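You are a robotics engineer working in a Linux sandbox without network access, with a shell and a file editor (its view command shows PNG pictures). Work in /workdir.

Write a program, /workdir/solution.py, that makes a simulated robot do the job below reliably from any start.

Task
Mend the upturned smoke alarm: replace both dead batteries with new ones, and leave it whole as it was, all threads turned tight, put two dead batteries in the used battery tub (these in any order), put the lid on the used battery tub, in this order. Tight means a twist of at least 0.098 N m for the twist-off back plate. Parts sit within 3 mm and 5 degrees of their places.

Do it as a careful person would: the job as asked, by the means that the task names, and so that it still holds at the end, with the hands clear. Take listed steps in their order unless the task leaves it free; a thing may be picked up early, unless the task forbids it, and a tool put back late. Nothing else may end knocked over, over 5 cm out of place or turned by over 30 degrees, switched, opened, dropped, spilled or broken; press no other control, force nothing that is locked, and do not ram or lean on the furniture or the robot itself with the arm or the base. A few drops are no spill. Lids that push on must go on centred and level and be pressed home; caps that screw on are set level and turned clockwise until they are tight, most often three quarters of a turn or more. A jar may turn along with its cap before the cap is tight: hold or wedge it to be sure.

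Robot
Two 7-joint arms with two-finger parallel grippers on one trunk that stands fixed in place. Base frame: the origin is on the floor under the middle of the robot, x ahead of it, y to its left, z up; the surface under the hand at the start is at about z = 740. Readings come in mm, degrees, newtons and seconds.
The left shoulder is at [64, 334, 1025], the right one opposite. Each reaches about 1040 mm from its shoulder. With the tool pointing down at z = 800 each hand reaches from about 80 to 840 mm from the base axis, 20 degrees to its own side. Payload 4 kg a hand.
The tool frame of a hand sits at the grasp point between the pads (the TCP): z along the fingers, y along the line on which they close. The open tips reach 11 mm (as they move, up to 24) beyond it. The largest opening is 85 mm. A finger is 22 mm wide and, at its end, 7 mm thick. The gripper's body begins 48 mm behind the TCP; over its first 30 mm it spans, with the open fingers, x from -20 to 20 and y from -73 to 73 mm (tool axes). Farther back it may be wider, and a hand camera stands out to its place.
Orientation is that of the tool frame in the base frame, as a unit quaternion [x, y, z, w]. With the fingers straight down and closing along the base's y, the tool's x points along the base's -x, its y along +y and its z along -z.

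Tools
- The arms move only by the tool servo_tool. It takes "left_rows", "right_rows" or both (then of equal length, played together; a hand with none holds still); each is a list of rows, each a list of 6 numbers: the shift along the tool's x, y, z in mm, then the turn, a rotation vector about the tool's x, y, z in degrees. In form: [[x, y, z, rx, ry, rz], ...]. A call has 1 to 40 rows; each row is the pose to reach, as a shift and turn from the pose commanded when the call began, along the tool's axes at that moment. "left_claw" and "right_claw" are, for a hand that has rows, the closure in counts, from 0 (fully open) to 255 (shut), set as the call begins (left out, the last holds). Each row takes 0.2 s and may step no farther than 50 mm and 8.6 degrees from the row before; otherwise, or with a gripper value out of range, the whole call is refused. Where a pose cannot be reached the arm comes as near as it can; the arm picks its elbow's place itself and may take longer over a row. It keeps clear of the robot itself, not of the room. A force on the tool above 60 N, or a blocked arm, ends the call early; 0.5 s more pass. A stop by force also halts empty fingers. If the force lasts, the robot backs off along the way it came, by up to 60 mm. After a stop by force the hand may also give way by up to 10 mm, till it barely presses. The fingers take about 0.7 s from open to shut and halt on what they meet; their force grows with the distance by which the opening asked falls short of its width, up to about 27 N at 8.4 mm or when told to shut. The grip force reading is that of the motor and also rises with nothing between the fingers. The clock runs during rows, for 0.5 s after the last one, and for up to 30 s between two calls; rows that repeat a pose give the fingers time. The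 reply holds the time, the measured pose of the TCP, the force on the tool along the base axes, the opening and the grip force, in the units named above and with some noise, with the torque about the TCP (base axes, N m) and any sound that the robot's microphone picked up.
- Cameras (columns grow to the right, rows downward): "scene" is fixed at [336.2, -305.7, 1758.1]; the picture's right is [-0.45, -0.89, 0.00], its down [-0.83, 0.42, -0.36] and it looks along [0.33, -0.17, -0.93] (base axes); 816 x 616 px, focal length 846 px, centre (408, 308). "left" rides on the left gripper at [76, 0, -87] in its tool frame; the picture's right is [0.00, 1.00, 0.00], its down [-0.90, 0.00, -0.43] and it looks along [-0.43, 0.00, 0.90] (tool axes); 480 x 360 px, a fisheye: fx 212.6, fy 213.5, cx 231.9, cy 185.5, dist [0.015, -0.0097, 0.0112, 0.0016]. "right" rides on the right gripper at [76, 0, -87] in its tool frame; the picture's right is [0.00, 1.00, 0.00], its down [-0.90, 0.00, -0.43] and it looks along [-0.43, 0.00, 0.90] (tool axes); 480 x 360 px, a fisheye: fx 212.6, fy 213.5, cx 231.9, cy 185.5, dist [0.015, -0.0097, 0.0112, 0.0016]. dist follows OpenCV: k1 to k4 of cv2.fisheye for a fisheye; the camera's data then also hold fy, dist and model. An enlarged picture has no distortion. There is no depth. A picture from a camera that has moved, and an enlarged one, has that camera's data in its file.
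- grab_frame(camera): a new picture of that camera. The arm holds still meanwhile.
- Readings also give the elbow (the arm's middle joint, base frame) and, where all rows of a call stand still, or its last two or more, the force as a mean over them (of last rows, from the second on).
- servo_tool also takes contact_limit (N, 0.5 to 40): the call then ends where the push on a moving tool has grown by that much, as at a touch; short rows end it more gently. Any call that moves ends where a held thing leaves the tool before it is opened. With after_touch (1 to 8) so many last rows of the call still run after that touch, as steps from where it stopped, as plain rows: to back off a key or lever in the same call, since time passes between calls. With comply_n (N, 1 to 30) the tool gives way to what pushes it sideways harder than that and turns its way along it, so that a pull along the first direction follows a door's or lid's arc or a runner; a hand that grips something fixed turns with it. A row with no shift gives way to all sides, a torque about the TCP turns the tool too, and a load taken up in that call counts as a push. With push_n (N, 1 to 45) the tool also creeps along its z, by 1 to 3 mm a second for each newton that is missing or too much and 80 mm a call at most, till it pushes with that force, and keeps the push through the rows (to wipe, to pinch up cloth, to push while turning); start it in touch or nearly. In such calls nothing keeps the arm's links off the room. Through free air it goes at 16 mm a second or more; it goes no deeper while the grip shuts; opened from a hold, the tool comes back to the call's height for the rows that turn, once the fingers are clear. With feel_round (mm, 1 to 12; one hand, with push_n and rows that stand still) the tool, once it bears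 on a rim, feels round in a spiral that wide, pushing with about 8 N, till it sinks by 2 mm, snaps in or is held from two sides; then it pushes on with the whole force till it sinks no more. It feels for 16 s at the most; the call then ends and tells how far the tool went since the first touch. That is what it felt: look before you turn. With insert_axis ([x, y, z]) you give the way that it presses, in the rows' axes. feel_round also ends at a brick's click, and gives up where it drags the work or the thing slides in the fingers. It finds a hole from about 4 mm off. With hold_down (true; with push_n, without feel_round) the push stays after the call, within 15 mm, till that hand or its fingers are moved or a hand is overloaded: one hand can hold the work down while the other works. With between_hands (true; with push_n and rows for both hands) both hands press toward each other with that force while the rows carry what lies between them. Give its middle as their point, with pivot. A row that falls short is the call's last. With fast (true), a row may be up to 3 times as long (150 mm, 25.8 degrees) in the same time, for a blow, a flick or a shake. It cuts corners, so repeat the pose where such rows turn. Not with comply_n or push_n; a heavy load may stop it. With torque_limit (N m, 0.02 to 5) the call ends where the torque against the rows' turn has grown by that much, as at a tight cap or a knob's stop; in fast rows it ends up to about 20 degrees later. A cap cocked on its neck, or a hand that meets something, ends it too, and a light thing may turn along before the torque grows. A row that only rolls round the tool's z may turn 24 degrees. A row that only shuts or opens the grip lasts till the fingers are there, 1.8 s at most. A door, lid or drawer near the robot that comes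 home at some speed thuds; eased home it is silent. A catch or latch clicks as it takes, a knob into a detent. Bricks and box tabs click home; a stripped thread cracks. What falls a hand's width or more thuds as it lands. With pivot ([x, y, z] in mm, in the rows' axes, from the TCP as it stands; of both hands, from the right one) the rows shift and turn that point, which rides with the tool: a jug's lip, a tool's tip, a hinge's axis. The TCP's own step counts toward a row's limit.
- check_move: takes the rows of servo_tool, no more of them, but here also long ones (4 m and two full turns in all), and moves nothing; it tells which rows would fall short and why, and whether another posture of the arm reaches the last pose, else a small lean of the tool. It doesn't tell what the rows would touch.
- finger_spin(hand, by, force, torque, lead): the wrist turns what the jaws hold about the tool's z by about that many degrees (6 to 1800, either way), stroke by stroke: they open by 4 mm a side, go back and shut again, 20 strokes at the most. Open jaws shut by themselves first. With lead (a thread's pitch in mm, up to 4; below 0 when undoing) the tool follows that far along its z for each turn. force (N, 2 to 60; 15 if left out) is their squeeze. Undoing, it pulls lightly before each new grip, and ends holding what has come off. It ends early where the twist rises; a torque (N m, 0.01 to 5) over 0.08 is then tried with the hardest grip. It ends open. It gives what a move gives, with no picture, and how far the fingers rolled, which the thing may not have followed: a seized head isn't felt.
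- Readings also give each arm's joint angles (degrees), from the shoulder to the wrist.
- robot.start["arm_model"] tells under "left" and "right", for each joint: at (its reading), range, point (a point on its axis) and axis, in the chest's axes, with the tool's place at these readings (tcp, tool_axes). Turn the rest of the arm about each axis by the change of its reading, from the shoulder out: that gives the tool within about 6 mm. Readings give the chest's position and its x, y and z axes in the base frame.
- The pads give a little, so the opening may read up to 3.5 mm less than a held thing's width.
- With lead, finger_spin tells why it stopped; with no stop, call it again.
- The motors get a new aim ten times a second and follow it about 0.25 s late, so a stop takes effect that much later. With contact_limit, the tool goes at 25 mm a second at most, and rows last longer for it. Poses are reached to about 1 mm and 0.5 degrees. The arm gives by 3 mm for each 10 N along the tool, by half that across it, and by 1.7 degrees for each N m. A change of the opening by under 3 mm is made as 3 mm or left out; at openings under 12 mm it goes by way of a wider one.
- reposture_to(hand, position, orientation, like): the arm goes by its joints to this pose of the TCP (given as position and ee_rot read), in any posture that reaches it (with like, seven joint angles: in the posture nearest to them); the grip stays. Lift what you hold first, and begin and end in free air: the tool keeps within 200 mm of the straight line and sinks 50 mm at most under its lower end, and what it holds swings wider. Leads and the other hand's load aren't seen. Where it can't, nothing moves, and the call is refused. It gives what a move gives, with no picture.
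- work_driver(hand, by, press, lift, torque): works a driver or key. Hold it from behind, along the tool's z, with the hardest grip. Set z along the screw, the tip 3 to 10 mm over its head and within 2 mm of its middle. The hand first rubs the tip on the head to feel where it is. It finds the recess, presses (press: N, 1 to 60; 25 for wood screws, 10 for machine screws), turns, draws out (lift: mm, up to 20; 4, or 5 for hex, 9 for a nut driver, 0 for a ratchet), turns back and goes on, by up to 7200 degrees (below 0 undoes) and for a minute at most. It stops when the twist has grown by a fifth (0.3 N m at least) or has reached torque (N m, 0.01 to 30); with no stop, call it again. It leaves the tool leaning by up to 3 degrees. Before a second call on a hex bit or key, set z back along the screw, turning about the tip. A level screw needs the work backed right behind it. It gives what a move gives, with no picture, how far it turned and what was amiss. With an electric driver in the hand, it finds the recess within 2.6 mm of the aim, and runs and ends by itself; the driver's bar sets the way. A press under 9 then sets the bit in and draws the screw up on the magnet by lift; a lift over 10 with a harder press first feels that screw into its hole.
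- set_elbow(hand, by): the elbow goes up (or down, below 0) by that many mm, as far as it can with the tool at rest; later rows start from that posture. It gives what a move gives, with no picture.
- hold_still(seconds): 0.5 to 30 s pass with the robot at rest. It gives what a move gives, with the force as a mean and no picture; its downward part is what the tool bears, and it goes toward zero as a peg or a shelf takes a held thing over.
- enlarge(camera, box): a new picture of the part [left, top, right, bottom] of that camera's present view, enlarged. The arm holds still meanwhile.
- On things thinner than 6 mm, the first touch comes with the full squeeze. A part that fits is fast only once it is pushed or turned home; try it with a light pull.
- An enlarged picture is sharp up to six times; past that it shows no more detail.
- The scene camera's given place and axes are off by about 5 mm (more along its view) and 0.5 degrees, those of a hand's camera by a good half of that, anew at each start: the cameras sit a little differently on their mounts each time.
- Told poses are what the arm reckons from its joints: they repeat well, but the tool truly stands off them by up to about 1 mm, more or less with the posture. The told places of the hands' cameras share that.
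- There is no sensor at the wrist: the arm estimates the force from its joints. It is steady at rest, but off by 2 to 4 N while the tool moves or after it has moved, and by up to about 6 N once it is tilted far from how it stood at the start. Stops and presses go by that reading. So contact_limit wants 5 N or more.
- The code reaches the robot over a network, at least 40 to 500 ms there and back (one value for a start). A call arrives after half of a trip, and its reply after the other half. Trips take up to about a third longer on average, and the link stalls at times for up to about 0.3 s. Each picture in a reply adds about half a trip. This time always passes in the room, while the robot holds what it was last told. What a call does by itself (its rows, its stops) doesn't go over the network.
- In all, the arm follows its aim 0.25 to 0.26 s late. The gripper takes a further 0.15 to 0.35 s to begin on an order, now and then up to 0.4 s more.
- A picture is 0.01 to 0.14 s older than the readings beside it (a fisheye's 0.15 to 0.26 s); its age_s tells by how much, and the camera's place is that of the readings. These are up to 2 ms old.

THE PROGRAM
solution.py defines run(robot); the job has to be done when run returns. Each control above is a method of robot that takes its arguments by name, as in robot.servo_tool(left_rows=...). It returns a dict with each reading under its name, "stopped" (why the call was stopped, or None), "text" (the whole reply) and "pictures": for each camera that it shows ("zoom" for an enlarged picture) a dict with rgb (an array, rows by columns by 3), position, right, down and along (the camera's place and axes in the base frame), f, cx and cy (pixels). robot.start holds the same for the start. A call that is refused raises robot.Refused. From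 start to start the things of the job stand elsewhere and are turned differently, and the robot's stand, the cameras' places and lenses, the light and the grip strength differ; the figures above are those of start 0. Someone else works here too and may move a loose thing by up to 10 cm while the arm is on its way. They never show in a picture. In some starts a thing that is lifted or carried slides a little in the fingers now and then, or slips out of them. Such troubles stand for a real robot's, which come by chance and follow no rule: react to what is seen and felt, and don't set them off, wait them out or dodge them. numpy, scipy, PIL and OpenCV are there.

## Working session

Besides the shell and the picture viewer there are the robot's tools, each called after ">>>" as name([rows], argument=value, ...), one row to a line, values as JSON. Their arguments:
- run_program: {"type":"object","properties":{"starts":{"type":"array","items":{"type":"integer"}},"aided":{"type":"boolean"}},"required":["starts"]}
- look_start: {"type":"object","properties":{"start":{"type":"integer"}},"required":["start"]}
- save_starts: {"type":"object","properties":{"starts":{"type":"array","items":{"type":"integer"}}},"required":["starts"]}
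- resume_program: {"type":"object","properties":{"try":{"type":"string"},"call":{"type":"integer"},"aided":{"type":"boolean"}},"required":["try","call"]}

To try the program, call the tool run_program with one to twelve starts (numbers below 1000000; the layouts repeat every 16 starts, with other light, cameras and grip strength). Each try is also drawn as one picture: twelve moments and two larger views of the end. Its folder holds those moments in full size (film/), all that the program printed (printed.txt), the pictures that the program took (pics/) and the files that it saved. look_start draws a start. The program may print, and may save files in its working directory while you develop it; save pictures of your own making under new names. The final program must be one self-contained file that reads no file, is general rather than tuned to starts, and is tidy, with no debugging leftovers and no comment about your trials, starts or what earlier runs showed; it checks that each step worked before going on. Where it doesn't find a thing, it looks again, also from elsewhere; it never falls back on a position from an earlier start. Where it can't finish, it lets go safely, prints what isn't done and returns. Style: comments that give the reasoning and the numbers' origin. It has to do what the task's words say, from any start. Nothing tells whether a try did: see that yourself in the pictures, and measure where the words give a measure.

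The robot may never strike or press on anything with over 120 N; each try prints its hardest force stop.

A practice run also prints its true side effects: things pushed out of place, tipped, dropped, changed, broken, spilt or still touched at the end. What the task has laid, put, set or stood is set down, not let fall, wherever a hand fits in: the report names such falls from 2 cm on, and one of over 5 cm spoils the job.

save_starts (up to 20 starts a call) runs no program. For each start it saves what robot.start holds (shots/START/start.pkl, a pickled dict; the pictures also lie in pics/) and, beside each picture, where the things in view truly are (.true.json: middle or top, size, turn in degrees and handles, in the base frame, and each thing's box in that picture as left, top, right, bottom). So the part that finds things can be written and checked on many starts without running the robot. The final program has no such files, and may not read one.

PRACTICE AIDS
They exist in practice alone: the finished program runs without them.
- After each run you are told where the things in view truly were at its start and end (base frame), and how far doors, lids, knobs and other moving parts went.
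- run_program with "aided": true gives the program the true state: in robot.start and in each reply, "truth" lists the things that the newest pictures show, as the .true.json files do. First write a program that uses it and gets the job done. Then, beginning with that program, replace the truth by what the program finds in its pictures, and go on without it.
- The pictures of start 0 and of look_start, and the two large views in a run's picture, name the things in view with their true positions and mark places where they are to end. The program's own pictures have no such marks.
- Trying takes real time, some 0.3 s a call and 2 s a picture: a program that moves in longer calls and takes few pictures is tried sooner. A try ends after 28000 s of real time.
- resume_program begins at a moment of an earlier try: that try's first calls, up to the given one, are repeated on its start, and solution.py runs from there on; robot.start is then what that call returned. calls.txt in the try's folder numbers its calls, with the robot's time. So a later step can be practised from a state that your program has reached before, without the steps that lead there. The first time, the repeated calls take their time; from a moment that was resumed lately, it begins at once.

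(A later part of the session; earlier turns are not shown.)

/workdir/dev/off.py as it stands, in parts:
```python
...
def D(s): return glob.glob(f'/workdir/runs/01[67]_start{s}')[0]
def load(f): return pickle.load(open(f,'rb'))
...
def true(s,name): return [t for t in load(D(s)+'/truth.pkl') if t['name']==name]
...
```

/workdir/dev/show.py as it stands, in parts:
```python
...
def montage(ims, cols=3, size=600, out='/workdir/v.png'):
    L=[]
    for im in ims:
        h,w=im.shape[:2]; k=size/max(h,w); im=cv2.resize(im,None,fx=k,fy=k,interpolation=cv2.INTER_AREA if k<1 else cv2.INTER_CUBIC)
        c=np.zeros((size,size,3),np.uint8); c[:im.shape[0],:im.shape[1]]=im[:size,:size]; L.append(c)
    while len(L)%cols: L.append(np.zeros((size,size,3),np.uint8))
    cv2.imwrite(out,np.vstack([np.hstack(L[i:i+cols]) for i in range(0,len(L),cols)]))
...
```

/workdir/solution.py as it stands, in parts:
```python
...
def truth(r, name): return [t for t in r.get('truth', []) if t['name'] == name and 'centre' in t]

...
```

```bash
cd /workdir; cat dev/base.py; cat dev/off.py; cat dev/show.py; cat solution.py | tail -80
```

```text
import numpy as np, cv2, pickle, time
from scipy.spatial.transform import Rotation as Rot
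np.set_printoptions(suppress=True, precision=2, linewidth=200)
FLIP = np.diag([-1.0, 1.0, -1.0])
def rz(a): return Rot.from_euler('z', a, degrees=True).as_matrix()
def rv(v): return Rot.from_rotvec(v, degrees=True).as_matrix()
def lg(R): return Rot.from_matrix(R).as_rotvec(degrees=True)
def down(yaw, tilt=0.0):
    return rz(yaw) @ FLIP @ rv([0, tilt, 0])
def yaw_of(R):
    q = Rot.from_matrix(R @ FLIP).as_quat()
    return (np.degrees(2 * np.arctan2(q[2], q[3])) + 25) % 360 - 25

class Arm:
    def __init__(s, robot, hand='right'):
        s.r = robot; s.h = hand; s.last = robot.start; s.p = s.pos(); s.R = s.rot()
    def pos(s): return np.array(s.last[s.h + '_position'], float)
    def rot(s): return Rot.from_quat(s.last[s.h + '_ee_rot']).as_matrix()
    def F(s): return np.array(s.last[s.h + '_ft_force'], float)
    def show(s, tag=''):
        L = s.last; h = s.h
        extra = [l for l in L['text'].split('\n') if not l.startswith(('left', 'right', 'chest', 'clock', 'stopped'))]
        print('%-8s t %.1f' % (tag, L['clock']), 'p', s.pos(), 'yaw %.1f' % yaw_of(s.rot()), 'e', s.pos() - s.p, np.round(lg(s.rot() @ s.R.T), 1), 'F', s.F(), 'T', L[h+'_ft_torque'], 'op', L[h+'_opening'], L[h+'_grasp_force'], 'STOP ' + L['stopped'][17:150] if L['stopped'] else '', extra or '')
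    def play(s, poses, claw=None, tag='go', **k):
        rows = [list(map(float, np.r_[s.R.T @ (p - s.p), lg(s.R.T @ R)])) for p, R in poses]
        a = {s.h + '_rows': rows}
        if claw is not None: a[s.h + '_claw'] = int(claw)
        s.last = s.r.servo_tool(**a, **k)
        p, R = poses[-1]
        if s.last['stopped'] or 'push_n' in k:
            d = p - s.p
            if 'push_n' in k: s.p = p + R[:, 2] * ((s.pos() - p) @ R[:, 2]); s.R = R
            elif np.linalg.norm(d) > 0.5:
                t = (s.pos() - s.p) @ d / (d @ d); s.p = s.p + t * d; s.R = s.R @ rv(t * lg(s.R.T @ R))
            else:
                w = lg(s.R.T @ R); t = lg(s.R.T @ s.rot()) @ w / max(w @ w, 1e-9); s.R = s.R @ rv(t * w)
        else: s.p, s.R = p, R
        s.show(tag)
    def go(s, p, R=None, claw=None, step=40.0, ang=8.0, tag='go', hold=0, **k):
        if R is None: R = s.R
        p = np.array(p, float); p0, R0 = s.p, s.R
        y0, y1 = yaw_of(R0), yaw_of(R)
        A = rz(-y0) @ R0; w = lg(A.T @ rz(-y1) @ R)
        n = max(1, int(np.ceil(max(np.linalg.norm(p - p0) / step, (abs(y1 - y0) + np.linalg.norm(w)) / ang))))
        poses = [(p0 + (p - p0) * t, rz(y0 + (y1 - y0) * t) @ A @ rv(w * t)) for t in np.arange(1, n + 1) / n]
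        poses += [poses[-1]] * hold
        m = 20 if abs(y1 - y0) > 160 else 40
        for i in range(0, len(poses), m):
            s.play(poses[i:i + m], claw, tag, **k)
            if s.last['stopped']: break
        return s.last
    def rel(s, d=(0,0,0), yaw=0, **k): return s.go(s.p + d, rz(yaw) @ s.R, **k)
    def grip(s, claw): s.play([(s.p, s.R)], claw, 'grip%d' % claw)
    def save(s, pic, name):
        pickle.dump(dict(pic, tcp=s.pos(), R=s.rot(), opening=s.last[s.h + '_opening'], truth=s.tr), open(name + '.pkl', 'wb'))
    def frame(s, cam, name):
        r = s.r.grab_frame(camera=cam); s.tr = r.get('truth'); s.save(r['pictures'][cam], name); return r['pictures'][cam]
    def zoom(s, cam, box, name):
        r = s.r.enlarge(camera=cam, box=[int(b) for b in box]); s.tr = r.get('truth'); s.save(r['pictures']['zoom'], name); return r['pictures']['zoom']
    def look(s, c, half, name):
        pic = dict(s.r.start['pictures'][s.h]) if s.h in s.r.start['pictures'] else dict(f=212.6, fy=213.5, cx=231.9, cy=185.5, dist=[0.015, -0.0097, 0.0112, 0.0016], model='fisheye')
        R = s.rot(); pic.update(position=s.pos() + R @ [76, 0, -87], right=R[:, 1], down=R @ [-0.9022, 0, -0.4313], along=R @ [-0.4313, 0, 0.9022])
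        u = project(pic, c)
        return s.zoom(s.h, [max(u[0]-half,0), max(u[1]-half,0), min(u[0]+half,480), min(u[1]+half,360)], name)
    def say(s, *names):
        for t in s.tr or []:
            if any(n in t['name'] for n in names): print('   TRUE', t)

def project(pic, P):
    d = np.asarray(P, float) - pic['position']
    x, y, z = d @ pic['right'], d @ pic['down'], d @ pic['along']
    if pic.get('model') == 'fisheye':
        r = np.hypot(x, y); th = np.arctan2(r, z); k = pic['dist']
        td = th * (1 + k[0]*th**2 + k[1]*th**4 + k[2]*th**6 + k[3]*th**8)
        sc = td / np.maximum(r, 1e-9)
        return np.stack([pic['cx'] + pic['f'] * x * sc, pic['cy'] + pic['fy'] * y * sc], -1)
    return np.stack([pic['cx'] + pic['f'] * x / z, pic['cy'] + pic.get('fy', pic['f']) * y / z], -1)
def claw(w): return int(np.clip(round((85.4 - w) / 0.337), 0, 255))
def tip(w): return 11 + np.sqrt(57.5**2 - (37 - (85 - w) / 2)**2) - 44
def truth(r, name): return [t for t in r.get('truth', []) if t['name'] == name and 'centre' in t]
import sys, glob, pickle, time
exec(open('/workdir/src/a_geometry.py').read()); exec(open('/workdir/src/b_vision.py').read())
np.set_printoptions(suppress=True, precision=2, linewidth=200)
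sys.path.insert(0,'/workdir/dev')
from show import montage
def D(s): return glob.glob(f'/workdir/runs/01[67]_start{s}')[0]
def load(f): return pickle.load(open(f,'rb'))
def V(f, mount):
    p=load(f); v=View(p, Pose(p['tcp'],p['R']), mount); v.truth=p['truth']; v.rgb=p['rgb']; return v
def true(s,name): return [t for t in load(D(s)+'/truth.pkl') if t['name']==name]
def draw(v, shape, pose, k=2):
    im=cv2.resize(np.ascontiguousarray(v.rgb[:,:,::-1]),None,fx=k,fy=k,interpolation=cv2.INTER_CUBIC)
    e=shape.edges(pose.inverse().at(v.camera().p))
    for u in v.project(pose.at(e[:,0])): cv2.circle(im,tuple(int(x) for x in np.round(((u+0.5)*k-0.5)*8)),8,(0,255,255),-1,cv2.LINE_AA,3)
    return im
import sys, pickle, numpy as np, cv2
def montage(ims, cols=3, size=600, out='/workdir/v.png'):
    L=[]
    for im in ims:
        h,w=im.shape[:2]; k=size/max(h,w); im=cv2.resize(im,None,fx=k,fy=k,interpolation=cv2.INTER_AREA if k<1 else cv2.INTER_CUBIC)
        c=np.zeros((size,size,3),np.uint8); c[:im.shape[0],:im.shape[1]]=im[:size,:size]; L.append(c)
    while len(L)%cols: L.append(np.zeros((size,size,3),np.uint8))
    cv2.imwrite(out,np.vstack([np.hstack(L[i:i+cols]) for i in range(0,len(L),cols)]))
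if __name__=='__main__':
    d=sys.argv[1]; cols=int(sys.argv[2]); size=int(sys.argv[3]); ims=[]
    for n in sys.argv[4:]:
        try: im=np.ascontiguousarray(pickle.load(open(f'{d}/{n}.pkl','rb'))['rgb'][:,:,::-1])
        except FileNotFoundError: im=cv2.imread(f'{d}/{n}.png')
        cv2.putText(im,n,(5,20),0,0.6,(0,255,255),2); ims.append(im)
    montage(ims,cols,size)
    def go(s, p, R=None, claw=None, step=40.0, ang=8.0, tag='go', hold=0, **k):
        if R is None: R = s.R
        p = np.array(p, float); p0, R0 = s.p, s.R
        y0, y1 = yaw_of(R0), yaw_of(R)
        A = rz(-y0) @ R0; w = lg(A.T @ rz(-y1) @ R)
        n = max(1, int(np.ceil(max(np.linalg.norm(p - p0) / step, (abs(y1 - y0) + np.linalg.norm(w)) / ang))))
        poses = [(p0 + (p - p0) * t, rz(y0 + (y1 - y0) * t) @ A @ rv(w * t)) for t in np.arange(1, n + 1) / n]
        poses += [poses[-1]] * hold
        m = 20 if abs(y1 - y0) > 160 else 40
        for i in range(0, len(poses), m):
            s.play(poses[i:i + m], claw, tag, **k)
            if s.last['stopped']: break
        return s.last
    def rel(s, d=(0,0,0), yaw=0, **k): return s.go(s.p + d, rz(yaw) @ s.R, **k)
    def grip(s, claw): s.play([(s.p, s.R)], claw, 'grip%d' % claw)
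    def save(s, pic, name):
        pickle.dump(dict(pic, tcp=s.pos(), R=s.rot(), opening=s.last[s.h + '_opening'], truth=s.tr), open(name + '.pkl', 'wb'))
    def frame(s, cam, name):
        r = s.r.grab_frame(camera=cam); s.tr = r.get('truth'); s.save(r['pictures'][cam], name); return r['pictures'][cam]
    def zoom(s, cam, box, name):
        r = s.r.enlarge(camera=cam, box=[int(b) for b in box]); s.tr = r.get('truth'); s.save(r['pictures']['zoom'], name); return r['pictures']['zoom']
    def look(s, c, half, name):
        pic = dict(s.r.start['pictures'][s.h]) if s.h in s.r.start['pictures'] else dict(f=212.6, fy=213.5, cx=231.9, cy=185.5, dist=[0.015, -0.0097, 0.0112, 0.0016], model='fisheye')
        R = s.rot(); pic.update(position=s.pos() + R @ [76, 0, -87], right=R[:, 1], down=R @ [-0.9022, 0, -0.4313], along=R @ [-0.4313, 0, 0.9022])
        u = project(pic, c)
        return s.zoom(s.h, [max(u[0]-half,0), max(u[1]-half,0), min(u[0]+half,480), min(u[1]+half,360)], name)
    def say(s, *names):
        for t in s.tr or []:
            if any(n in t['name'] for n in names): print('   TRUE', t)

def project(pic, P):
    d = np.asarray(P, float) - pic['position']
    x, y, z = d @ pic['right'], d @ pic['down'], d @ pic['along']
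    if pic.get('model') == 'fisheye':
        r = np.hypot(x, y); th = np.arctan2(r, z); k = pic['dist']
        td = th * (1 + k[0]*th**2 + k[1]*th**4 + k[2]*th**6 + k[3]*th**8)
        sc = td / np.maximum(r, 1e-9)
        return np.stack([pic['cx'] + pic['f'] * x * sc, pic['cy'] + pic['fy'] * y * sc], -1)
    return np.stack([pic['cx'] + pic['f'] * x / z, pic['cy'] + pic.get('fy', pic['f']) * y / z], -1)
def claw(w): return int(np.clip(round((85.4 - w) / 0.337), 0, 255))
def tip(w): return 11 + np.sqrt(57.5**2 - (37 - (85 - w) / 2)**2) - 44
def truth(r, name): return [t for t in r.get('truth', []) if t['name'] == name and 'centre' in t]

def clamp(p):
    p = np.array(p, float); S = np.array([60, -335, 1025.])
    dz = p[2] + 309.6 - S[2]; rmax = np.sqrt(725**2 - dz**2); d = p[:2] - S[:2]; n = np.linalg.norm(d)
    if n > rmax: p[:2] = S[:2] + d * rmax / n
    return p

def run(robot):
    a = Arm(robot); l = Arm(robot, 'left')
    def sh(tag=''):
        if a.last['stopped'] or np.linalg.norm(a.pos() - a.p) > 3: print('odd', a.p, a.pos(), a.last['stopped'])
    a.show = sh; l.show = lambda tag='': None
    l.go([376,100,1040], down(130))
    T = {}
    def note():
        for t in a.tr:
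            if 'centre' in t: T[(t['name'], tuple(t['centre']))] = t
    for k, y in enumerate((-480, -280)):
        a.go([600,y,1000], down(90))
        a.frame('right', 'raw%d' % k); note()
        for j, x in enumerate((730, 470)):
            a.look([x, y-40, 750], 120, 'sv%d%d' % (k, j)); note()
    get = lambda n: [t for t in T.values() if t['name'] == n]
    for n in ('upturned smoke alarm', 'used battery tub', 'green tub lid', 'fresh battery'):
        print(n[:12], [(t['centre'][:2], t['yaw']) for t in get(n)], end=' ')
    pickle.dump(list(T.values()), open('truth.pkl', 'wb'))
    c = np.array(get('upturned smoke alarm')[0]['centre'], float); c[2] = 795
    a.go(clamp(c + [0,0,130]), down(90)); a.look(c, 55, 'cal4')
    for k, yaw in enumerate((0, 90, 180, 270)):
        a.go(c + [0,0,55], down(yaw)); a.look(c, 75, 'cal%d' % k)
    for n, tag, z, half in (('used battery tub', 'tub', 776, 85), ('green tub lid', 'lid', 751, 80), ('fresh battery', 'cell', 751, 55)):
        for i, t in enumerate(get(n)):
            c = np.array(t['centre'], float); c[2] = z
            yaw = (t['yaw'] + 180 + 15) % 360 - 15
            if tag != 'cell': yaw = t['yaw'] % 180 + (180 if t['yaw'] % 180 < 60 else 0)
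            R = down(min(yaw, 325))
            for j, back in enumerate((70, 0)):
                a.go(clamp(np.r_[c[:2], 850] - back * R[:, 0]), R); a.look(c, half, '%s%d%d' % (tag, i, j))
```

```bash
cd /workdir; python3 dev/show.py runs/009_start0 4 400 held0 held1 dead0 dead1 empty90 empty180; ls runs/009_start0 runs/010_start0 runs/011_start0 runs/013_start0 runs/014_start0 runs/015_start0; cp v.png v1.png; python3 dev/show.py runs/010_start0 3 500 freshheld freshover freshin one0 one1
```

```text
runs/009_start0:
calls.txt
dead0.pkl
dead1.pkl
empty180.pkl
empty270.pkl
empty90.pkl
film
film.png
held0.pkl
held1.pkl
l0_0.pkl
l0_1.pkl
l0_2.pkl
l1_0.pkl
l1_1.pkl
l1_2.pkl
left0.pkl
left1.pkl
pics
printed.txt
scene0.pkl
scene1.pkl
solution.py
tub0.pkl
tub1.pkl
tubafter0.pkl
tubafter1.pkl
tubin0.pkl
tubin1.pkl

runs/010_start0:
calls.txt
closed.pkl
film
film.png
freshheld0.pkl
freshheld1.pkl
freshin0.pkl
freshin1.pkl
freshover0.pkl
freshover1.pkl
one0.pkl
one1.pkl
pics
plateon.pkl
plateover.pkl
printed.txt
solution.py
x.pkl

runs/011_start0:
calls.txt
closed.pkl
film
film.png
pics
plateheld.pkl
plateon.pkl
plateover.pkl
platetab.pkl
printed.txt
solution.py
x.pkl

runs/013_start0:
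calls.txt
closed.pkl
film
film.png
pics
printed.txt
solution.py
x.pkl

runs/014_start0:
calls.txt
done.pkl
film
film.png
lid.pkl
lidgrip.pkl
lidheld.pkl
lidon.pkl
lidover.pkl
pics
printed.txt
solution.py
tub.pkl

runs/015_start0:
calls.txt
done.pkl
film
film.png
lidgrip.pkl
lidheld.pkl
lidon.pkl
lidover.pkl
pics
printed.txt
solution.py[ WARN:0@0.011] global loadsave.cpp:275 findDecoder imread_('runs/010_start0/freshheld.png'): can't open/read file: check file path/integrity
[ WARN:0@0.011] global loadsave.cpp:275 findDecoder imread_('runs/010_start0/freshover.png'): can't open/read file: check file path/integrity
[ WARN:0@0.011] global loadsave.cpp:275 findDecoder imread_('runs/010_start0/freshin.png'): can't open/read file: check file path/integrity
Traceback (most recent call last):
  File "/workdir/dev/show.py", line 15, in <module>
    montage(ims,cols,size)
    ~~~~~~~^^^^^^^^^^^^^^^
  File "/workdir/dev/show.py", line 5, in montage
    h,w=im.shape[:2]; k=size/max(h,w); im=cv2.resize(im,None,fx=k,fy=k,interpolation=cv2.INTER_AREA if k<1 else cv2.INTER_CUBIC)
        ^^^^^^^^
AttributeError: 'NoneType' object has no attribute 'shape'
```

View /workdir/start0/pics/000_scene.png

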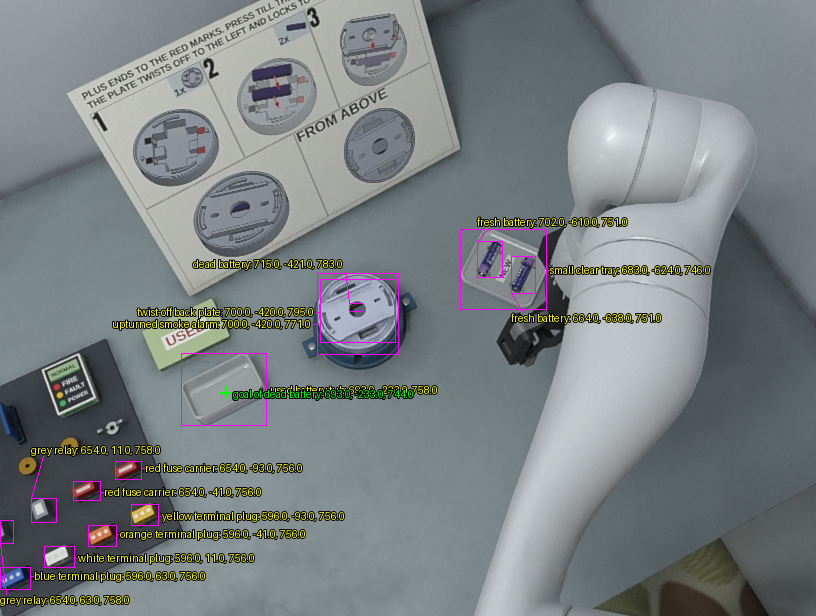

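View /workdir/v1.png

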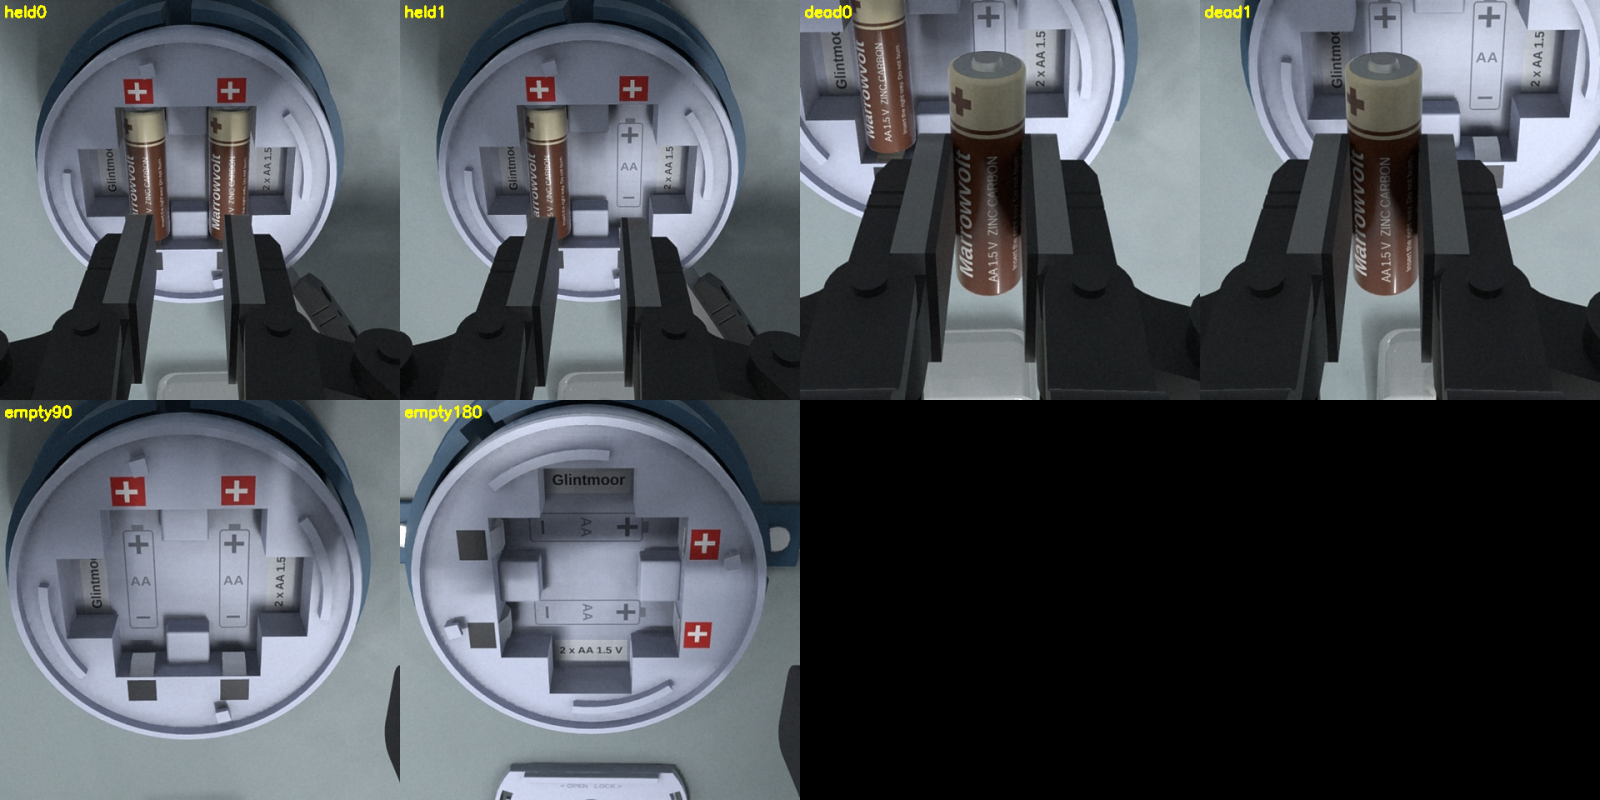

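View /workdir/v.png

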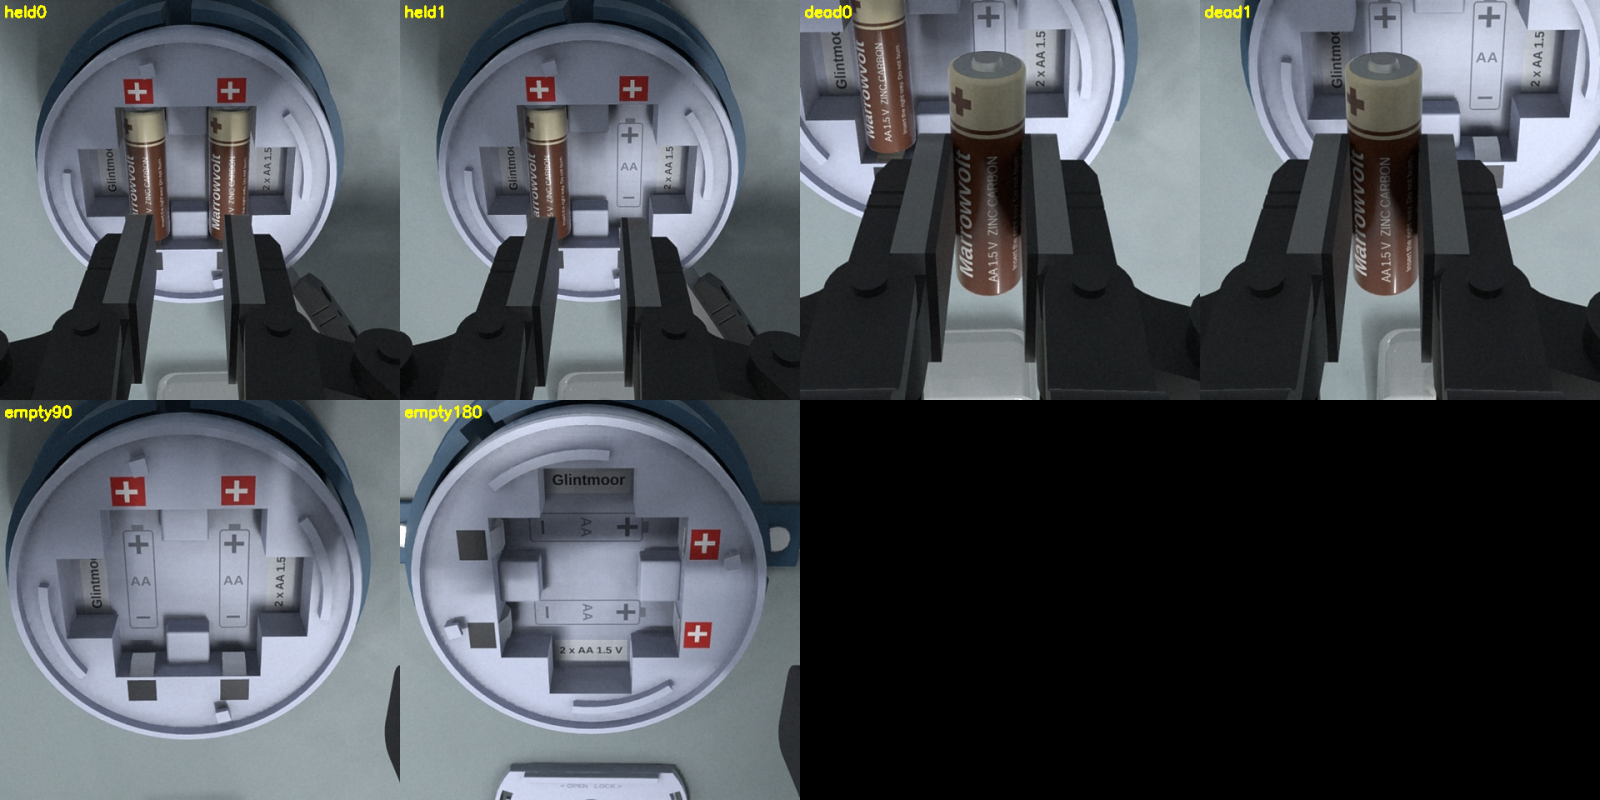

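```bash
cd /workdir; python3 - <<'E'
import sys; sys.path.insert(0,'dev')
from show import *
ims=[]
for f in ['010_start0/freshheld0','010_start0/freshover1','010_start0/freshin1','010_start0/one0','011_start0/platetab','011_start0/plateheld','011_start0/plateover','013_start0/closed','014_start0/tub','015_start0/lidheld','015_start0/lidover','015_start0/done']:
    p=pickle.load(open(f'runs/{f}.pkl','rb')); im=np.ascontiguousarray(p['rgb'][:,:,::-1]); cv2.putText(im,f[11:],(5,20),0,0.6,(0,255,255),2); ims.append(im); print(f, im.shape, p['tcp'], round(p['f']))
montage(ims,4,400)
E
cat runs/015_start0/solution.py | sed -n '/^def run/,$p'; cat runs/010_start0/solution.py | sed -n '/^def run/,$p'; cat runs/009_start0/solution.py | sed -n '/^def run/,$p'
```

```text
010_start0/freshheld0 (480, 480, 3) [ 664.2 -639.1  850.3] 771
010_start0/freshover1 (480, 480, 3) [ 712.6 -421.3  823.1] 660
010_start0/freshin1 (480, 480, 3) [ 714.6 -421.   804.3] 645
010_start0/one0 (480, 480, 3) [ 699.  -420.7  849.9] 673
011_start0/platetab (480, 480, 3) [ 560.4 -421.1  849.7] 666
011_start0/plateheld (480, 480, 3) [ 559.6 -420.3  851.1] 405
011_start0/plateover (480, 480, 3) [ 700.1 -420.3  827.5] 418
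013_start0/closed (480, 480, 3) [ 699.2 -420.5  850.4] 673
014_start0/tub (480, 480, 3) [ 690.6 -234.1  860.9] 668
015_start0/lidheld (480, 480, 3) [ 691.7 -233.1  840.6] 351
015_start0/lidover (480, 480, 3) [ 691.4 -232.6  805.9] 351
015_start0/done (480, 480, 3) [ 691.2 -233.1  860. ] 670
def run(robot):
    a = Arm(robot)
    def tr(*n): print('    ', [(t['name'][:5], t['centre'], t['yaw'], t['tilt']) for t in a.tr if 'centre' in t and any(m in t['name'] for m in n)])
    a.go([693,-233,860], down(90), claw=claw(80))
    R = rv([0,-2.5,0]) @ down(91)
    a.go([786-3,-217,840], R, claw=claw(72))
    a.go([786-1.8,-217,785], R)
    a.go([786-0.8,-217,762.5], R, step=4, contact_limit=6)
    a.grip(255)
    a.look([786,-217,750], 110, 'lidgrip'); tr('lid')
    a.go([780,-217,840], R)
    a.go([692.3,-233,840], down(92))
    a.look(a.p - [0,0,20], 110, 'lidheld'); tr('lid', 'tub')
    a.go([692.3,-233,806], down(92))
    a.look(a.p - [0,0,20], 110, 'lidover'); tr('lid', 'tub')
    for i in range(24):
        a.rel([0,0,-2], tag='press')
        if a.F()[2] > 25 or 'heard' in a.last['text']: break
    a.look(a.p - [0,0,20], 110, 'lidon'); tr('lid', 'tub')
    a.go([*a.p[:2], a.pos()[2]])
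    a.grip(claw(72))
    a.go([692,-233,860], down(90))
    a.look([693,-233,770], 70, 'done'); tr('lid', 'tub')
def run(robot):
    a = Arm(robot)
    a.p = np.array([700,-420,850.]); a.R = down(180)
    def tr(*n): print('    ', [(t['name'][:5], t['centre'], t['yaw'], t['tilt']) for t in a.tr if 'centre' in t and any(m in t['name'] for m in n)])
    for k, (f, yaw, x) in enumerate((([664,-638], 127, 686.3), ([702,-610], 307, 715.3))):
        a.go([*f,850], down(yaw), claw=claw(26))
        a.go([*f,790])
        a.go([*f,751+24.5-3.5], step=5)
        a.grip(255)
        a.go([*f,850])
        a.look(a.p - [0,0,20], 60, 'freshheld%d' % k); tr('fresh')
        R = rv([0, 0 if k == 0 else -3, 0]) @ down(90.5); z = R[:, 2]
        b = np.array([x, -420.5, 783.])
        at = lambda d: b - z * (24.5 - d)
        a.go(at(-40), R)
        a.go(at(-15))
        a.look(b, 70, 'freshover%d' % k); tr('fresh', 'alarm')
        a.go(at(-6), step=3)
        for i in range(22):
            a.rel(z * 2, tag='in')
            if a.F()[2] > 22 or 'heard' in a.last['text']: break
        a.look(b, 70, 'freshin%d' % k); tr('fresh', 'alarm')
        a.go(a.p + z * ((a.pos() - a.p) @ z))
        a.grip(claw(16.5))
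        a.rel(-z * 20, step=10)
        a.go([700,-420,850], down(90), claw=claw(60))
        a.look([700,-420,790], 70, 'one%d' % k); tr('fresh', 'alarm')
    a.go([560,-420,850], down(90), claw=claw(66))
    a.go([560,-420,775])
    a.go([560,-420,763.3], step=4)
    a.grip(255)
    a.go([560,-420,850])
    a.go([700.8,-420.3,850], down(125.5))
    a.go([700.8,-420.3,828])
    a.look([700,-420,790], 100, 'plateover'); tr('plate', 'alarm')
    a.rel([0,0,-25], contact_limit=6, step=3)
    a.rel([0,0,-3])
    a.look([700,-420,790], 100, 'plateon'); tr('plate', 'alarm')
    for i in range(22):
        a.rel(yaw=-5 if i < 5 else -1.5, hold=3, tag='lock')
        if i > 5 and i % 2 == 0: a.frame('right', 'x'); tr('plate', 'alarm')
        if 'heard' in a.last['text'] and i > 3 and 'crack' in a.last['text']: break
    a.grip(claw(62))
    a.go([700,-420,850], down(90))
    a.look([700,-420,790], 70, 'closed'); tr('plate', 'alarm')
def run(robot):
    a = Arm(robot); L = Arm(robot, 'left')
    a.p = np.array([560,-420,860.]); a.R = down(90)
    c = np.array([700, -420, 795.])
    u = c - [64, 334, 795]; u /= np.linalg.norm(u); az = np.degrees(np.arctan2(u[1], u[0]))
    RL = down(az + 180, 60); zl = RL[:, 2]; print(az, RL)
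    park = np.array([376, 100, 1040.])
    L.go(park, down(az + 180), claw=255)
    print(L.last['left_joint angles'])
    touch = c - 50 * u - 24.3 * zl
    for k, x in enumerate((685.5, 714.5)):
        a.go([700,-420,850], down(90), claw=claw(17.5))
        L.go(touch - 40 * zl, RL)
        print(L.last['left_joint angles'], L.last['left_elbow'])
        L.go(touch - 10 * zl, RL)
        L.go(touch + 8 * zl, RL, contact_limit=6, step=4)
        print('   in', (L.pos() - touch) @ zl)
        L.play([(L.p, L.R)] * 5, tag='press', push_n=20, hold_down=True)
        a.look(c, 80, 'held%d' % k); print('    ', [(t['name'][:4], t['centre'], t['tilt']) for t in a.tr if 'dead' in t['name'] or 'alarm' in t['name']])
        a.frame('left', 'left%d' % k)
        al = np.array([t['centre'] for t in a.tr if 'alarm' in t['name']][0])
        R = rv([0, 3 if k == 0 else -3, 0]) @ down(90); z = R[:, 2]
        b = np.array([x - 700 + al[0], al[1] - 0.3, 783.])
        at = lambda d: b - z * (24.5 - d)
        a.go(at(-12), R)
        a.go(at(3.5), contact_limit=6, step=3)
        print('   depth', (a.pos() - at(0)) @ z)
        a.grip(255)
        a.frame('scene', 'scene%d' % k)
        for t in range(12):
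            a.rel([0,0,2], tag='pull')
            pop = 'pop' in a.last['text']
            print('    left', a.last['left_position'], a.last['left_ft_force'])
            a.frame('left', 'l%d_%d' % (k, t)); print('    ', [(t['name'][:4], t['centre'], t['tilt']) for t in a.tr if 'dead' in t['name'] or 'alarm' in t['name']])
            if pop: break
        a.rel([0,0,15], step=5)
        a.go([x,-420,860], down(90))
        L.last = a.last; L.p = L.pos()
        L.go(touch - 40 * zl, RL)
        L.go(park, down(az + 180))
        a.look(a.p - [0,0,20], 60, 'dead%d' % k); a.say('dead', 'alarm')
        if a.last['right_opening'] < 10 or not pop: return
        t = np.array([693, -233, 860])
        a.go(t, down(92))
        a.go(t - [0,0,50])
        a.look([693,-233,760], 90, 'tub%d' % k)
        a.go(t - [0,0,105], contact_limit=6, step=4)
        a.grip(claw(15.5))
        a.look([693,-233,760], 90, 'tubin%d' % k); a.say('dead', 'tub')
        a.go(t - [0,0,40], step=15)
        a.go(t)
        a.look([693,-233,760], 70, 'tubafter%d' % k); a.say('dead', 'tub')
    a.go([700,-420,850], down(90), claw=0)
    a.look([700,-420,790], 70, 'empty90')
    a.go([700,-420,850], down(270))
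    a.look([700,-420,790], 70, 'empty270')
    a.go([700,-420,850], down(180))
    a.look([700,-420,790], 70, 'empty180')
```

View /workdir/v.png

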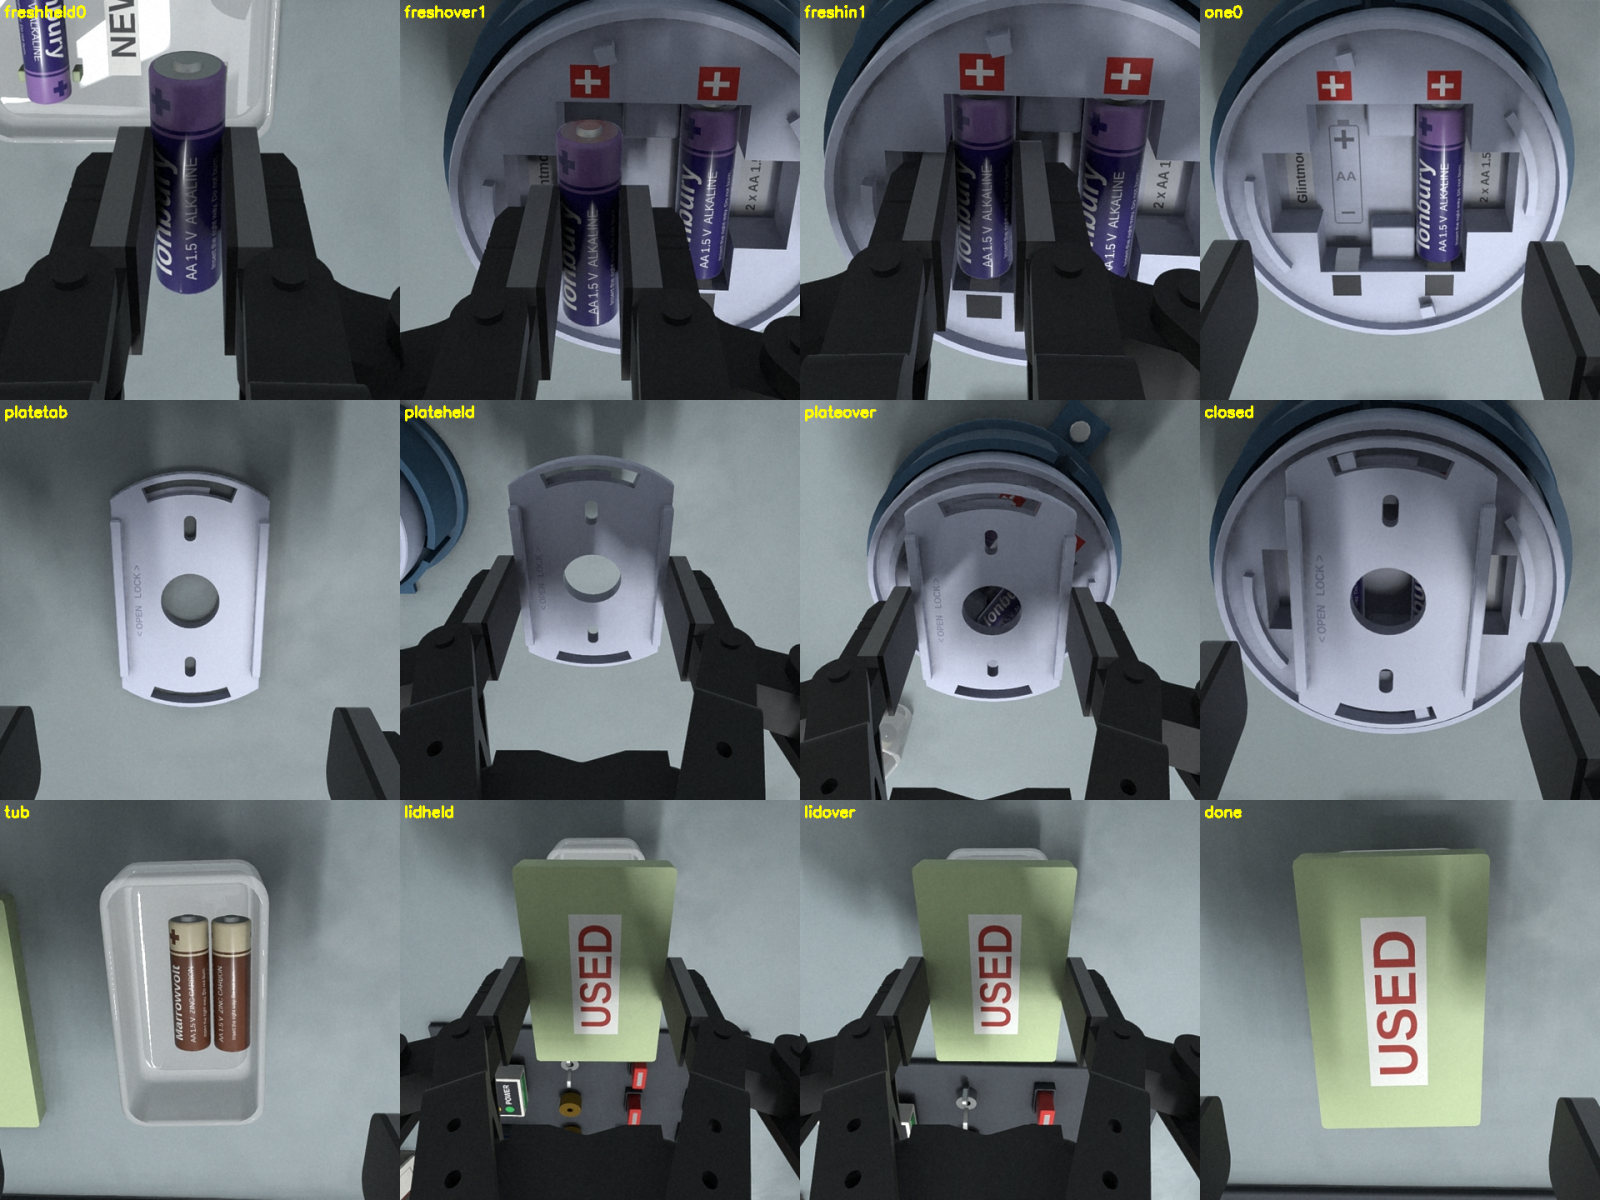

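```bash
cd /workdir; python3 - <<'E'
exec(open('dev/off.py').read())
for s in range(32,48):
    o=''
    for n in ('upturned smoke alarm','used battery tub','green tub lid','small clear tray','fresh battery'):
        for t in true(s,n): o+=f" {n.split()[-1][:4]} {t['centre'][0]:.0f},{t['centre'][1]:.0f} {t['yaw']:.0f} |"
    print(s%16,o)
print([ (t['name'],t['centre'],t.get('size')) for t in load(D(32)+'/truth.pkl')][:30])
E
cat runs/013_start0/solution.py | sed -n '/^def run/,$p'; cut -c1-220 runs/013_start0/printed.txt | head -40
```

```text
0  alar 700,-420 -90 | tub 693,-233 92 | lid 786,-217 -89 | tray 683,-624 -53 | batt 664,-639 -53 | batt 702,-610 127 |
1  alar 650,-420 -90 | tub 573,-245 -117 | lid 709,-247 -58 | tray 607,-551 -97 | batt 583,-548 -97 | batt 631,-555 83 |
2  alar 750,-470 -90 | tub 622,-467 0 | lid 768,-264 -73 | tray 663,-598 -106 | batt 640,-591 -106 | batt 686,-605 74 |
3  alar 650,-420 -90 | tub 518,-431 -148 | lid 657,-249 -66 | tray 651,-610 -76 | batt 628,-616 -76 | batt 674,-604 104 |
4  alar 650,-420 -90 | tub 554,-219 0 | lid 726,-290 -99 | tray 698,-582 -88 | batt 674,-583 -88 | batt 722,-582 92 |
5  alar 650,-420 -90 | tub 408,-268 -151 | lid 601,-220 -61 | tray 653,-632 -52 | batt 634,-647 -52 | batt 672,-617 128 |
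6  alar 700,-420 -90 | tub 618,-231 24 | lid 759,-300 -109 | tray 760,-561 -85 | batt 736,-563 -85 | batt 784,-558 95 |
7  alar 650,-420 -90 | tub 547,-574 89 | lid 708,-287 -82 | tray 683,-626 -92 | batt 659,-625 -92 | batt 707,-627 88 |
8  alar 650,-420 -90 | tub 538,-235 165 | lid 668,-246 -70 | tray 551,-606 -100 | batt 527,-602 -100 | batt 575,-610 80 |
9  alar 650,-420 -90 | tub 587,-230 -167 | lid 720,-275 -66 | tray 622,-564 -121 | batt 601,-551 -121 | batt 642,-576 59 |
10  alar 650,-470 -90 | tub 521,-656 -81 | lid 692,-343 -86 | tray 652,-611 -70 | batt 629,-619 -70 | batt 674,-602 110 |
11  alar 650,-420 -90 | tub 389,-260 -139 | lid 591,-292 -89 | tray 658,-628 -61 | batt 637,-639 -61 | batt 679,-616 119 |
12  alar 650,-420 -90 | tub 407,-392 -16 | lid 570,-278 -66 | tray 537,-546 -95 | batt 513,-544 -95 | batt 561,-548 85 |
13  alar 650,-420 -90 | tub 573,-236 62 | lid 710,-235 -98 | tray 679,-554 -90 | batt 655,-555 -90 | batt 703,-554 90 |
14  alar 700,-420 -90 | tub 540,-256 78 | lid 689,-239 -75 | tray 571,-513 -114 | batt 550,-503 -114 | batt 593,-523 66 |
15  alar 650,-420 -90 | tub 500,-338 48 | lid 656,-226 -70 | tray 577,-584 -53 | batt 558,-598 -53 | batt 596,-570 127 |
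[('fresh battery', [664.0, -639.0, 751.0], [50.0, 14.0, 14.0]), ('fresh battery', [702.0, -610.0, 751.0], [50.0, 14.0, 14.0]), ('twist-off back plate', [700.0, -420.0, 795.0], [91.0, 54.0, 8.0]), ('dead battery', [714.0, -421.0, 783.0], [50.0, 14.0, 14.0]), ('used battery tub', [693.0, -233.0, 758.0], [90.0, 52.0, 36.0]), ('upturned smoke alarm', [700.0, -420.0, 771.0], [100.0, 100.0, 47.0]), ('small clear tray', [683.0, -624.0, 746.0], [85.0, 100.0, 12.0]), ('blue terminal plug', [596.0, 63.0, 756.0], [24.0, 13.0, 21.0]), ('white terminal plug', [596.0, 11.0, 756.0], [24.0, 13.0, 21.0]), ('battery leaflet', [948.0, -440.0, 873.0], [420.0, 193.0, 265.0]), ('orange terminal plug', [596.0, -41.0, 756.0], [24.0, 13.0, 21.0]), ('grey relay', [654.0, 63.0, 758.0], [15.0, 20.0, 24.0]), ('grey relay', [654.0, 11.0, 758.0], [15.0, 20.0, 24.0]), ('yellow terminal plug', [596.0, -93.0, 756.0], [24.0, 13.0, 21.0]), ('green tub lid', [786.0, -217.0, 745.0], [96.0, 58.0, 11.0]), ('red fuse carrier', [654.0, -93.0, 756.0], [24.0, 10.0, 20.0]), ('wing nut', [712.0, -93.0, 755.0], [36.0, 15.0, 18.0]), ('red fuse carrier', [654.0, -41.0, 756.0], [24.0, 10.0, 20.0]), ('brass thumb nut', [712.0, -41.0, 753.0], [20.0, 20.0, 14.0])]
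def run(robot):
    a = Arm(robot)
    sh = a.show
    a.show = lambda tag='': None
    a.p = np.array([700.8,-420.3,828]); a.R = down(125.5)
    def tr(*n): return [(t['centre'], t['yaw'], t['tilt']) for t in a.tr if 'centre' in t and any(m in t['name'] for m in n)]
    a.go([701.5,-419.3,820], down(120))
    a.play([(a.p, a.R)] * 3, push_n=10, feel_round=3)
    print(a.last['text'][:400].replace('\n', ' | ')); sh('feel')
    a.frame('right', 'x'); print(tr('plate', 'alarm'))
    a.p = a.pos() - [0,0,1.0]; a.R = down(120)
    a.rel([0,0,0]); sh('rest')
    for i in range(26):
        a.rel(yaw=-5 if i < 5 else -1, hold=1, tag='lock')
        h = [l for l in a.last['text'].split('\n') if 'heard' in l]
        T = []
        for k in range(2):
            a.last = robot.hold_still(seconds=1.5); T.append(a.last['right_ft_torque'][2]); h += [l for l in a.last['text'].split('\n') if 'heard' in l]
        a.frame('right', 'x')
        print('%.1f %.2f' % (yaw_of(a.R), yaw_of(a.rot())), a.pos(), a.F(), T, h, tr('plate', 'alarm'))
        if any('crack' in x for x in h) or T[-1] > 2: break
    a.grip(claw(62))
    a.go([700,-420,850], down(90))
    a.look([700,-420,790], 70, 'closed'); print(tr('plate', 'alarm'))
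clock: 182.0 | left_position: [378.2, 96.3, 1037.9] | left_ee_rot: [0.906, -0.423, 0.0, -0.001] | left_ft_force: [-0.3, 0.1, 3.0] | left_mean force: [-0.3, 0.11, 2.92] | left_ft_torque: [-0.04, -0.09, -0.01] | left_openi
feel     t 182.0 p [ 698.3 -419.2  814.7] yaw 120.3 e [-3.2  0.1  0. ] [-0.  -1.4  0.3] F [ 1.   1.1 -2.4] T [-0.27, 0.2, 0.01] op 54.0 26.0 STOP (right hand): it sank and bears again, or is held from two sides; the comm
[([699.0, -419.0, 796.0], -60.0, 1), ([699.0, -419.0, 772.0], -89.0, 1)]
rest     t 183.0 p [ 698.3 -419.2  814.7] yaw 120.3 e [0. 0. 1.] [-0.  -1.4  0.3] F [ 1.1  1.2 -2.3] T [-0.28, 0.2, 0.0] op 54.0 26.7  
115.0 115.42 [ 698.5 -419.5  814.6] [-0.7  0.6 -1.7] [0.12, 0.11] [] [([699.0, -420.0, 796.0], -64.0, 1), ([700.0, -420.0, 772.0], -90.0, 1)]
110.0 110.52 [ 698.2 -419.   814.7] [ 0.9  0.7 -1.3] [0.17, 0.17] [] [([699.0, -419.0, 796.0], -69.0, 2), ([699.0, -419.0, 772.0], -91.0, 2)]
105.0 105.21 [ 698.6 -419.6  814.5] [ 0.3 -0.8 -0.7] [-0.07, -0.08] [] [([699.0, -420.0, 796.0], -75.0, 1), ([700.0, -420.0, 772.0], -91.0, 1)]
100.0 100.39 [ 698.6 -419.   814.6] [ 1.9 -1.1  0.5] [0.04, 0.03] [] [([699.0, -419.0, 796.0], -79.0, 1), ([700.0, -419.0, 772.0], -91.0, 1)]
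95.0 95.19 [ 698.6 -419.1  814.5] [ 0.3 -1.2  0.8] [0.07, 0.07] [] [([699.0, -419.0, 796.0], -85.0, 2), ([700.0, -419.0, 772.0], -91.0, 2)]
94.0 94.46 [ 698.6 -419.5  814.7] [ 2.8 -0.4  0.4] [-0.01, 0.0] [] [([699.0, -420.0, 796.0], -85.0, 2), ([700.0, -420.0, 772.0], -91.0, 2)]
93.0 93.16 [ 698.8 -419.7  814.6] [ 2.4 -0.6  0.2] [0.14, 0.13] [] [([699.0, -420.0, 796.0], -87.0, 2), ([700.0, -420.0, 772.0], -92.0, 2)]
92.0 92.43 [ 698.5 -419.5  814.8] [ 2.4 -0.2  0.6] [0.06, 0.05] [] [([699.0, -420.0, 796.0], -87.0, 2), ([700.0, -420.0, 772.0], -91.0, 2)]
91.0 91.46 [ 698.9 -419.7  814.5] [ 1.2 -0.9  0. ] [0.03, 0.03] [] [([699.0, -420.0, 796.0], -88.0, 1), ([700.0, -420.0, 772.0], -92.0, 1)]
90.0 90.40 [ 698.4 -419.2  814.7] [ 2.1 -0.5  0.9] [0.11, 0.11] [] [([699.0, -419.0, 796.0], -89.0, 2), ([700.0, -419.0, 772.0], -91.0, 2)]
89.0 89.35 [ 698.6 -419.8  814.6] [2.3 0.8 0.5] [0.03, 0.03] [] [([699.0, -420.0, 796.0], -90.0, 2), ([700.0, -420.0, 772.0], -91.0, 2)]
88.0 88.22 [ 698.4 -419.6  814.7] [ 3.2 -0.1  0.9] [0.22, 0.23] [] [([699.0, -420.0, 796.0], -92.0, 2), ([700.0, -420.0, 772.0], -91.0, 2)]
87.0 87.41 [ 698.9 -419.7  814.5] [ 2.2 -0.5  0.7] [0.13, 0.13] [] [([699.0, -420.0, 796.0], -92.0, 1), ([700.0, -420.0, 772.0], -92.0, 1)]
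86.0 87.08 [ 698.8 -419.6  814.7] [ 2.8 -1.3  0.9] [0.47, 0.46] [] [([699.0, -420.0, 796.0], -93.0, 2), ([700.0, -420.0, 772.0], -92.0, 2)]
85.0 86.51 [ 698.6 -419.3  815.2] [ 2.6 -1.7  0.9] [0.79, 0.78] [] [([699.0, -420.0, 796.0], -93.0, 2), ([700.0, -420.0, 773.0], -92.0, 2)]
84.0 86.27 [ 698.8 -419.2  815.5] [ 0.6 -1.6  3.7] [1.05, 1.14] [] [([699.0, -420.0, 796.0], -93.0, 2), ([700.0, -420.0, 773.0], -92.0, 2)]
83.0 85.54 [ 698.6 -419.   815.6] [ 2.9 -0.8  3.5] [1.31, 1.3] [] [([699.0, -420.0, 797.0], -93.0, 2), ([700.0, -420.0, 773.0], -92.0, 2)]
82.0 84.16 [ 698.8 -418.9  815.6] [2.1 0.7 3.7] [1.04, 1.03] [] [([699.0, -420.0, 796.0], -93.0, 2), ([700.0, -420.0, 773.0], -92.0, 2)]
81.0 83.27 [ 698.7 -418.8  815.4] [1.5 1.4 3.1] [1.19, 1.16] [] [([699.0, -420.0, 796.0], -93.0, 2), ([700.0, -420.0, 773.0], -92.0, 2)]
80.0 82.13 [ 698.6 -419.2  815.6] [2.2 1.2 1. ] [1.23, 1.21] [] [([699.0, -421.0, 797.0], -93.0, 3), ([700.0, -420.0, 773.0], -92.0, 3)]
79.0 81.24 [ 698.5 -419.4  815.5] [2.1 1.1 2.7] [1.34, 1.33] [] [([699.0, -421.0, 797.0], -93.0, 3), ([700.0, -420.0, 773.0], -92.0, 3)]
78.0 80.34 [ 698.3 -419.3  815.5] [ 3.  -1.1  2.3] [1.37, 1.36] [] [([699.0, -421.0, 797.0], -93.0, 3), ([700.0, -420.0, 773.0], -92.0, 3)]
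77.0 79.70 [ 698.6 -419.1  815.4] [ 1.4 -0.3  2.9] [1.4, 1.39] [] [([699.0, -421.0, 796.0], -93.0, 3), ([700.0, -420.0, 773.0], -92.0, 3)]
76.0 78.55 [ 698.7 -418.9  815.2] [ 0.5 -0.3  3.5] [1.38, 1.37] [] [([699.0, -421.0, 796.0], -93.0, 3), ([700.0, -420.0, 773.0], -92.0, 3)]
75.0 77.57 [ 698.6 -418.8  815.3] [1.1 0.4 3.2] [1.44, 1.44] [] [([699.0, -421.0, 796.0], -93.0, 3), ([700.0, -420.0, 773.0], -92.0, 3)]
74.0 76.68 [ 698.6 -418.9  815.4] [0.8 0.7 3.6] [1.45, 1.45] [] [([699.0, -421.0, 797.0], -93.0, 3), ([700.0, -420.0, 773.0], -92.0, 3)]
[([700.0, -420.0, 795.0], -92.0, 0), ([700.0, -420.0, 771.0], -91.0, 0)]
```

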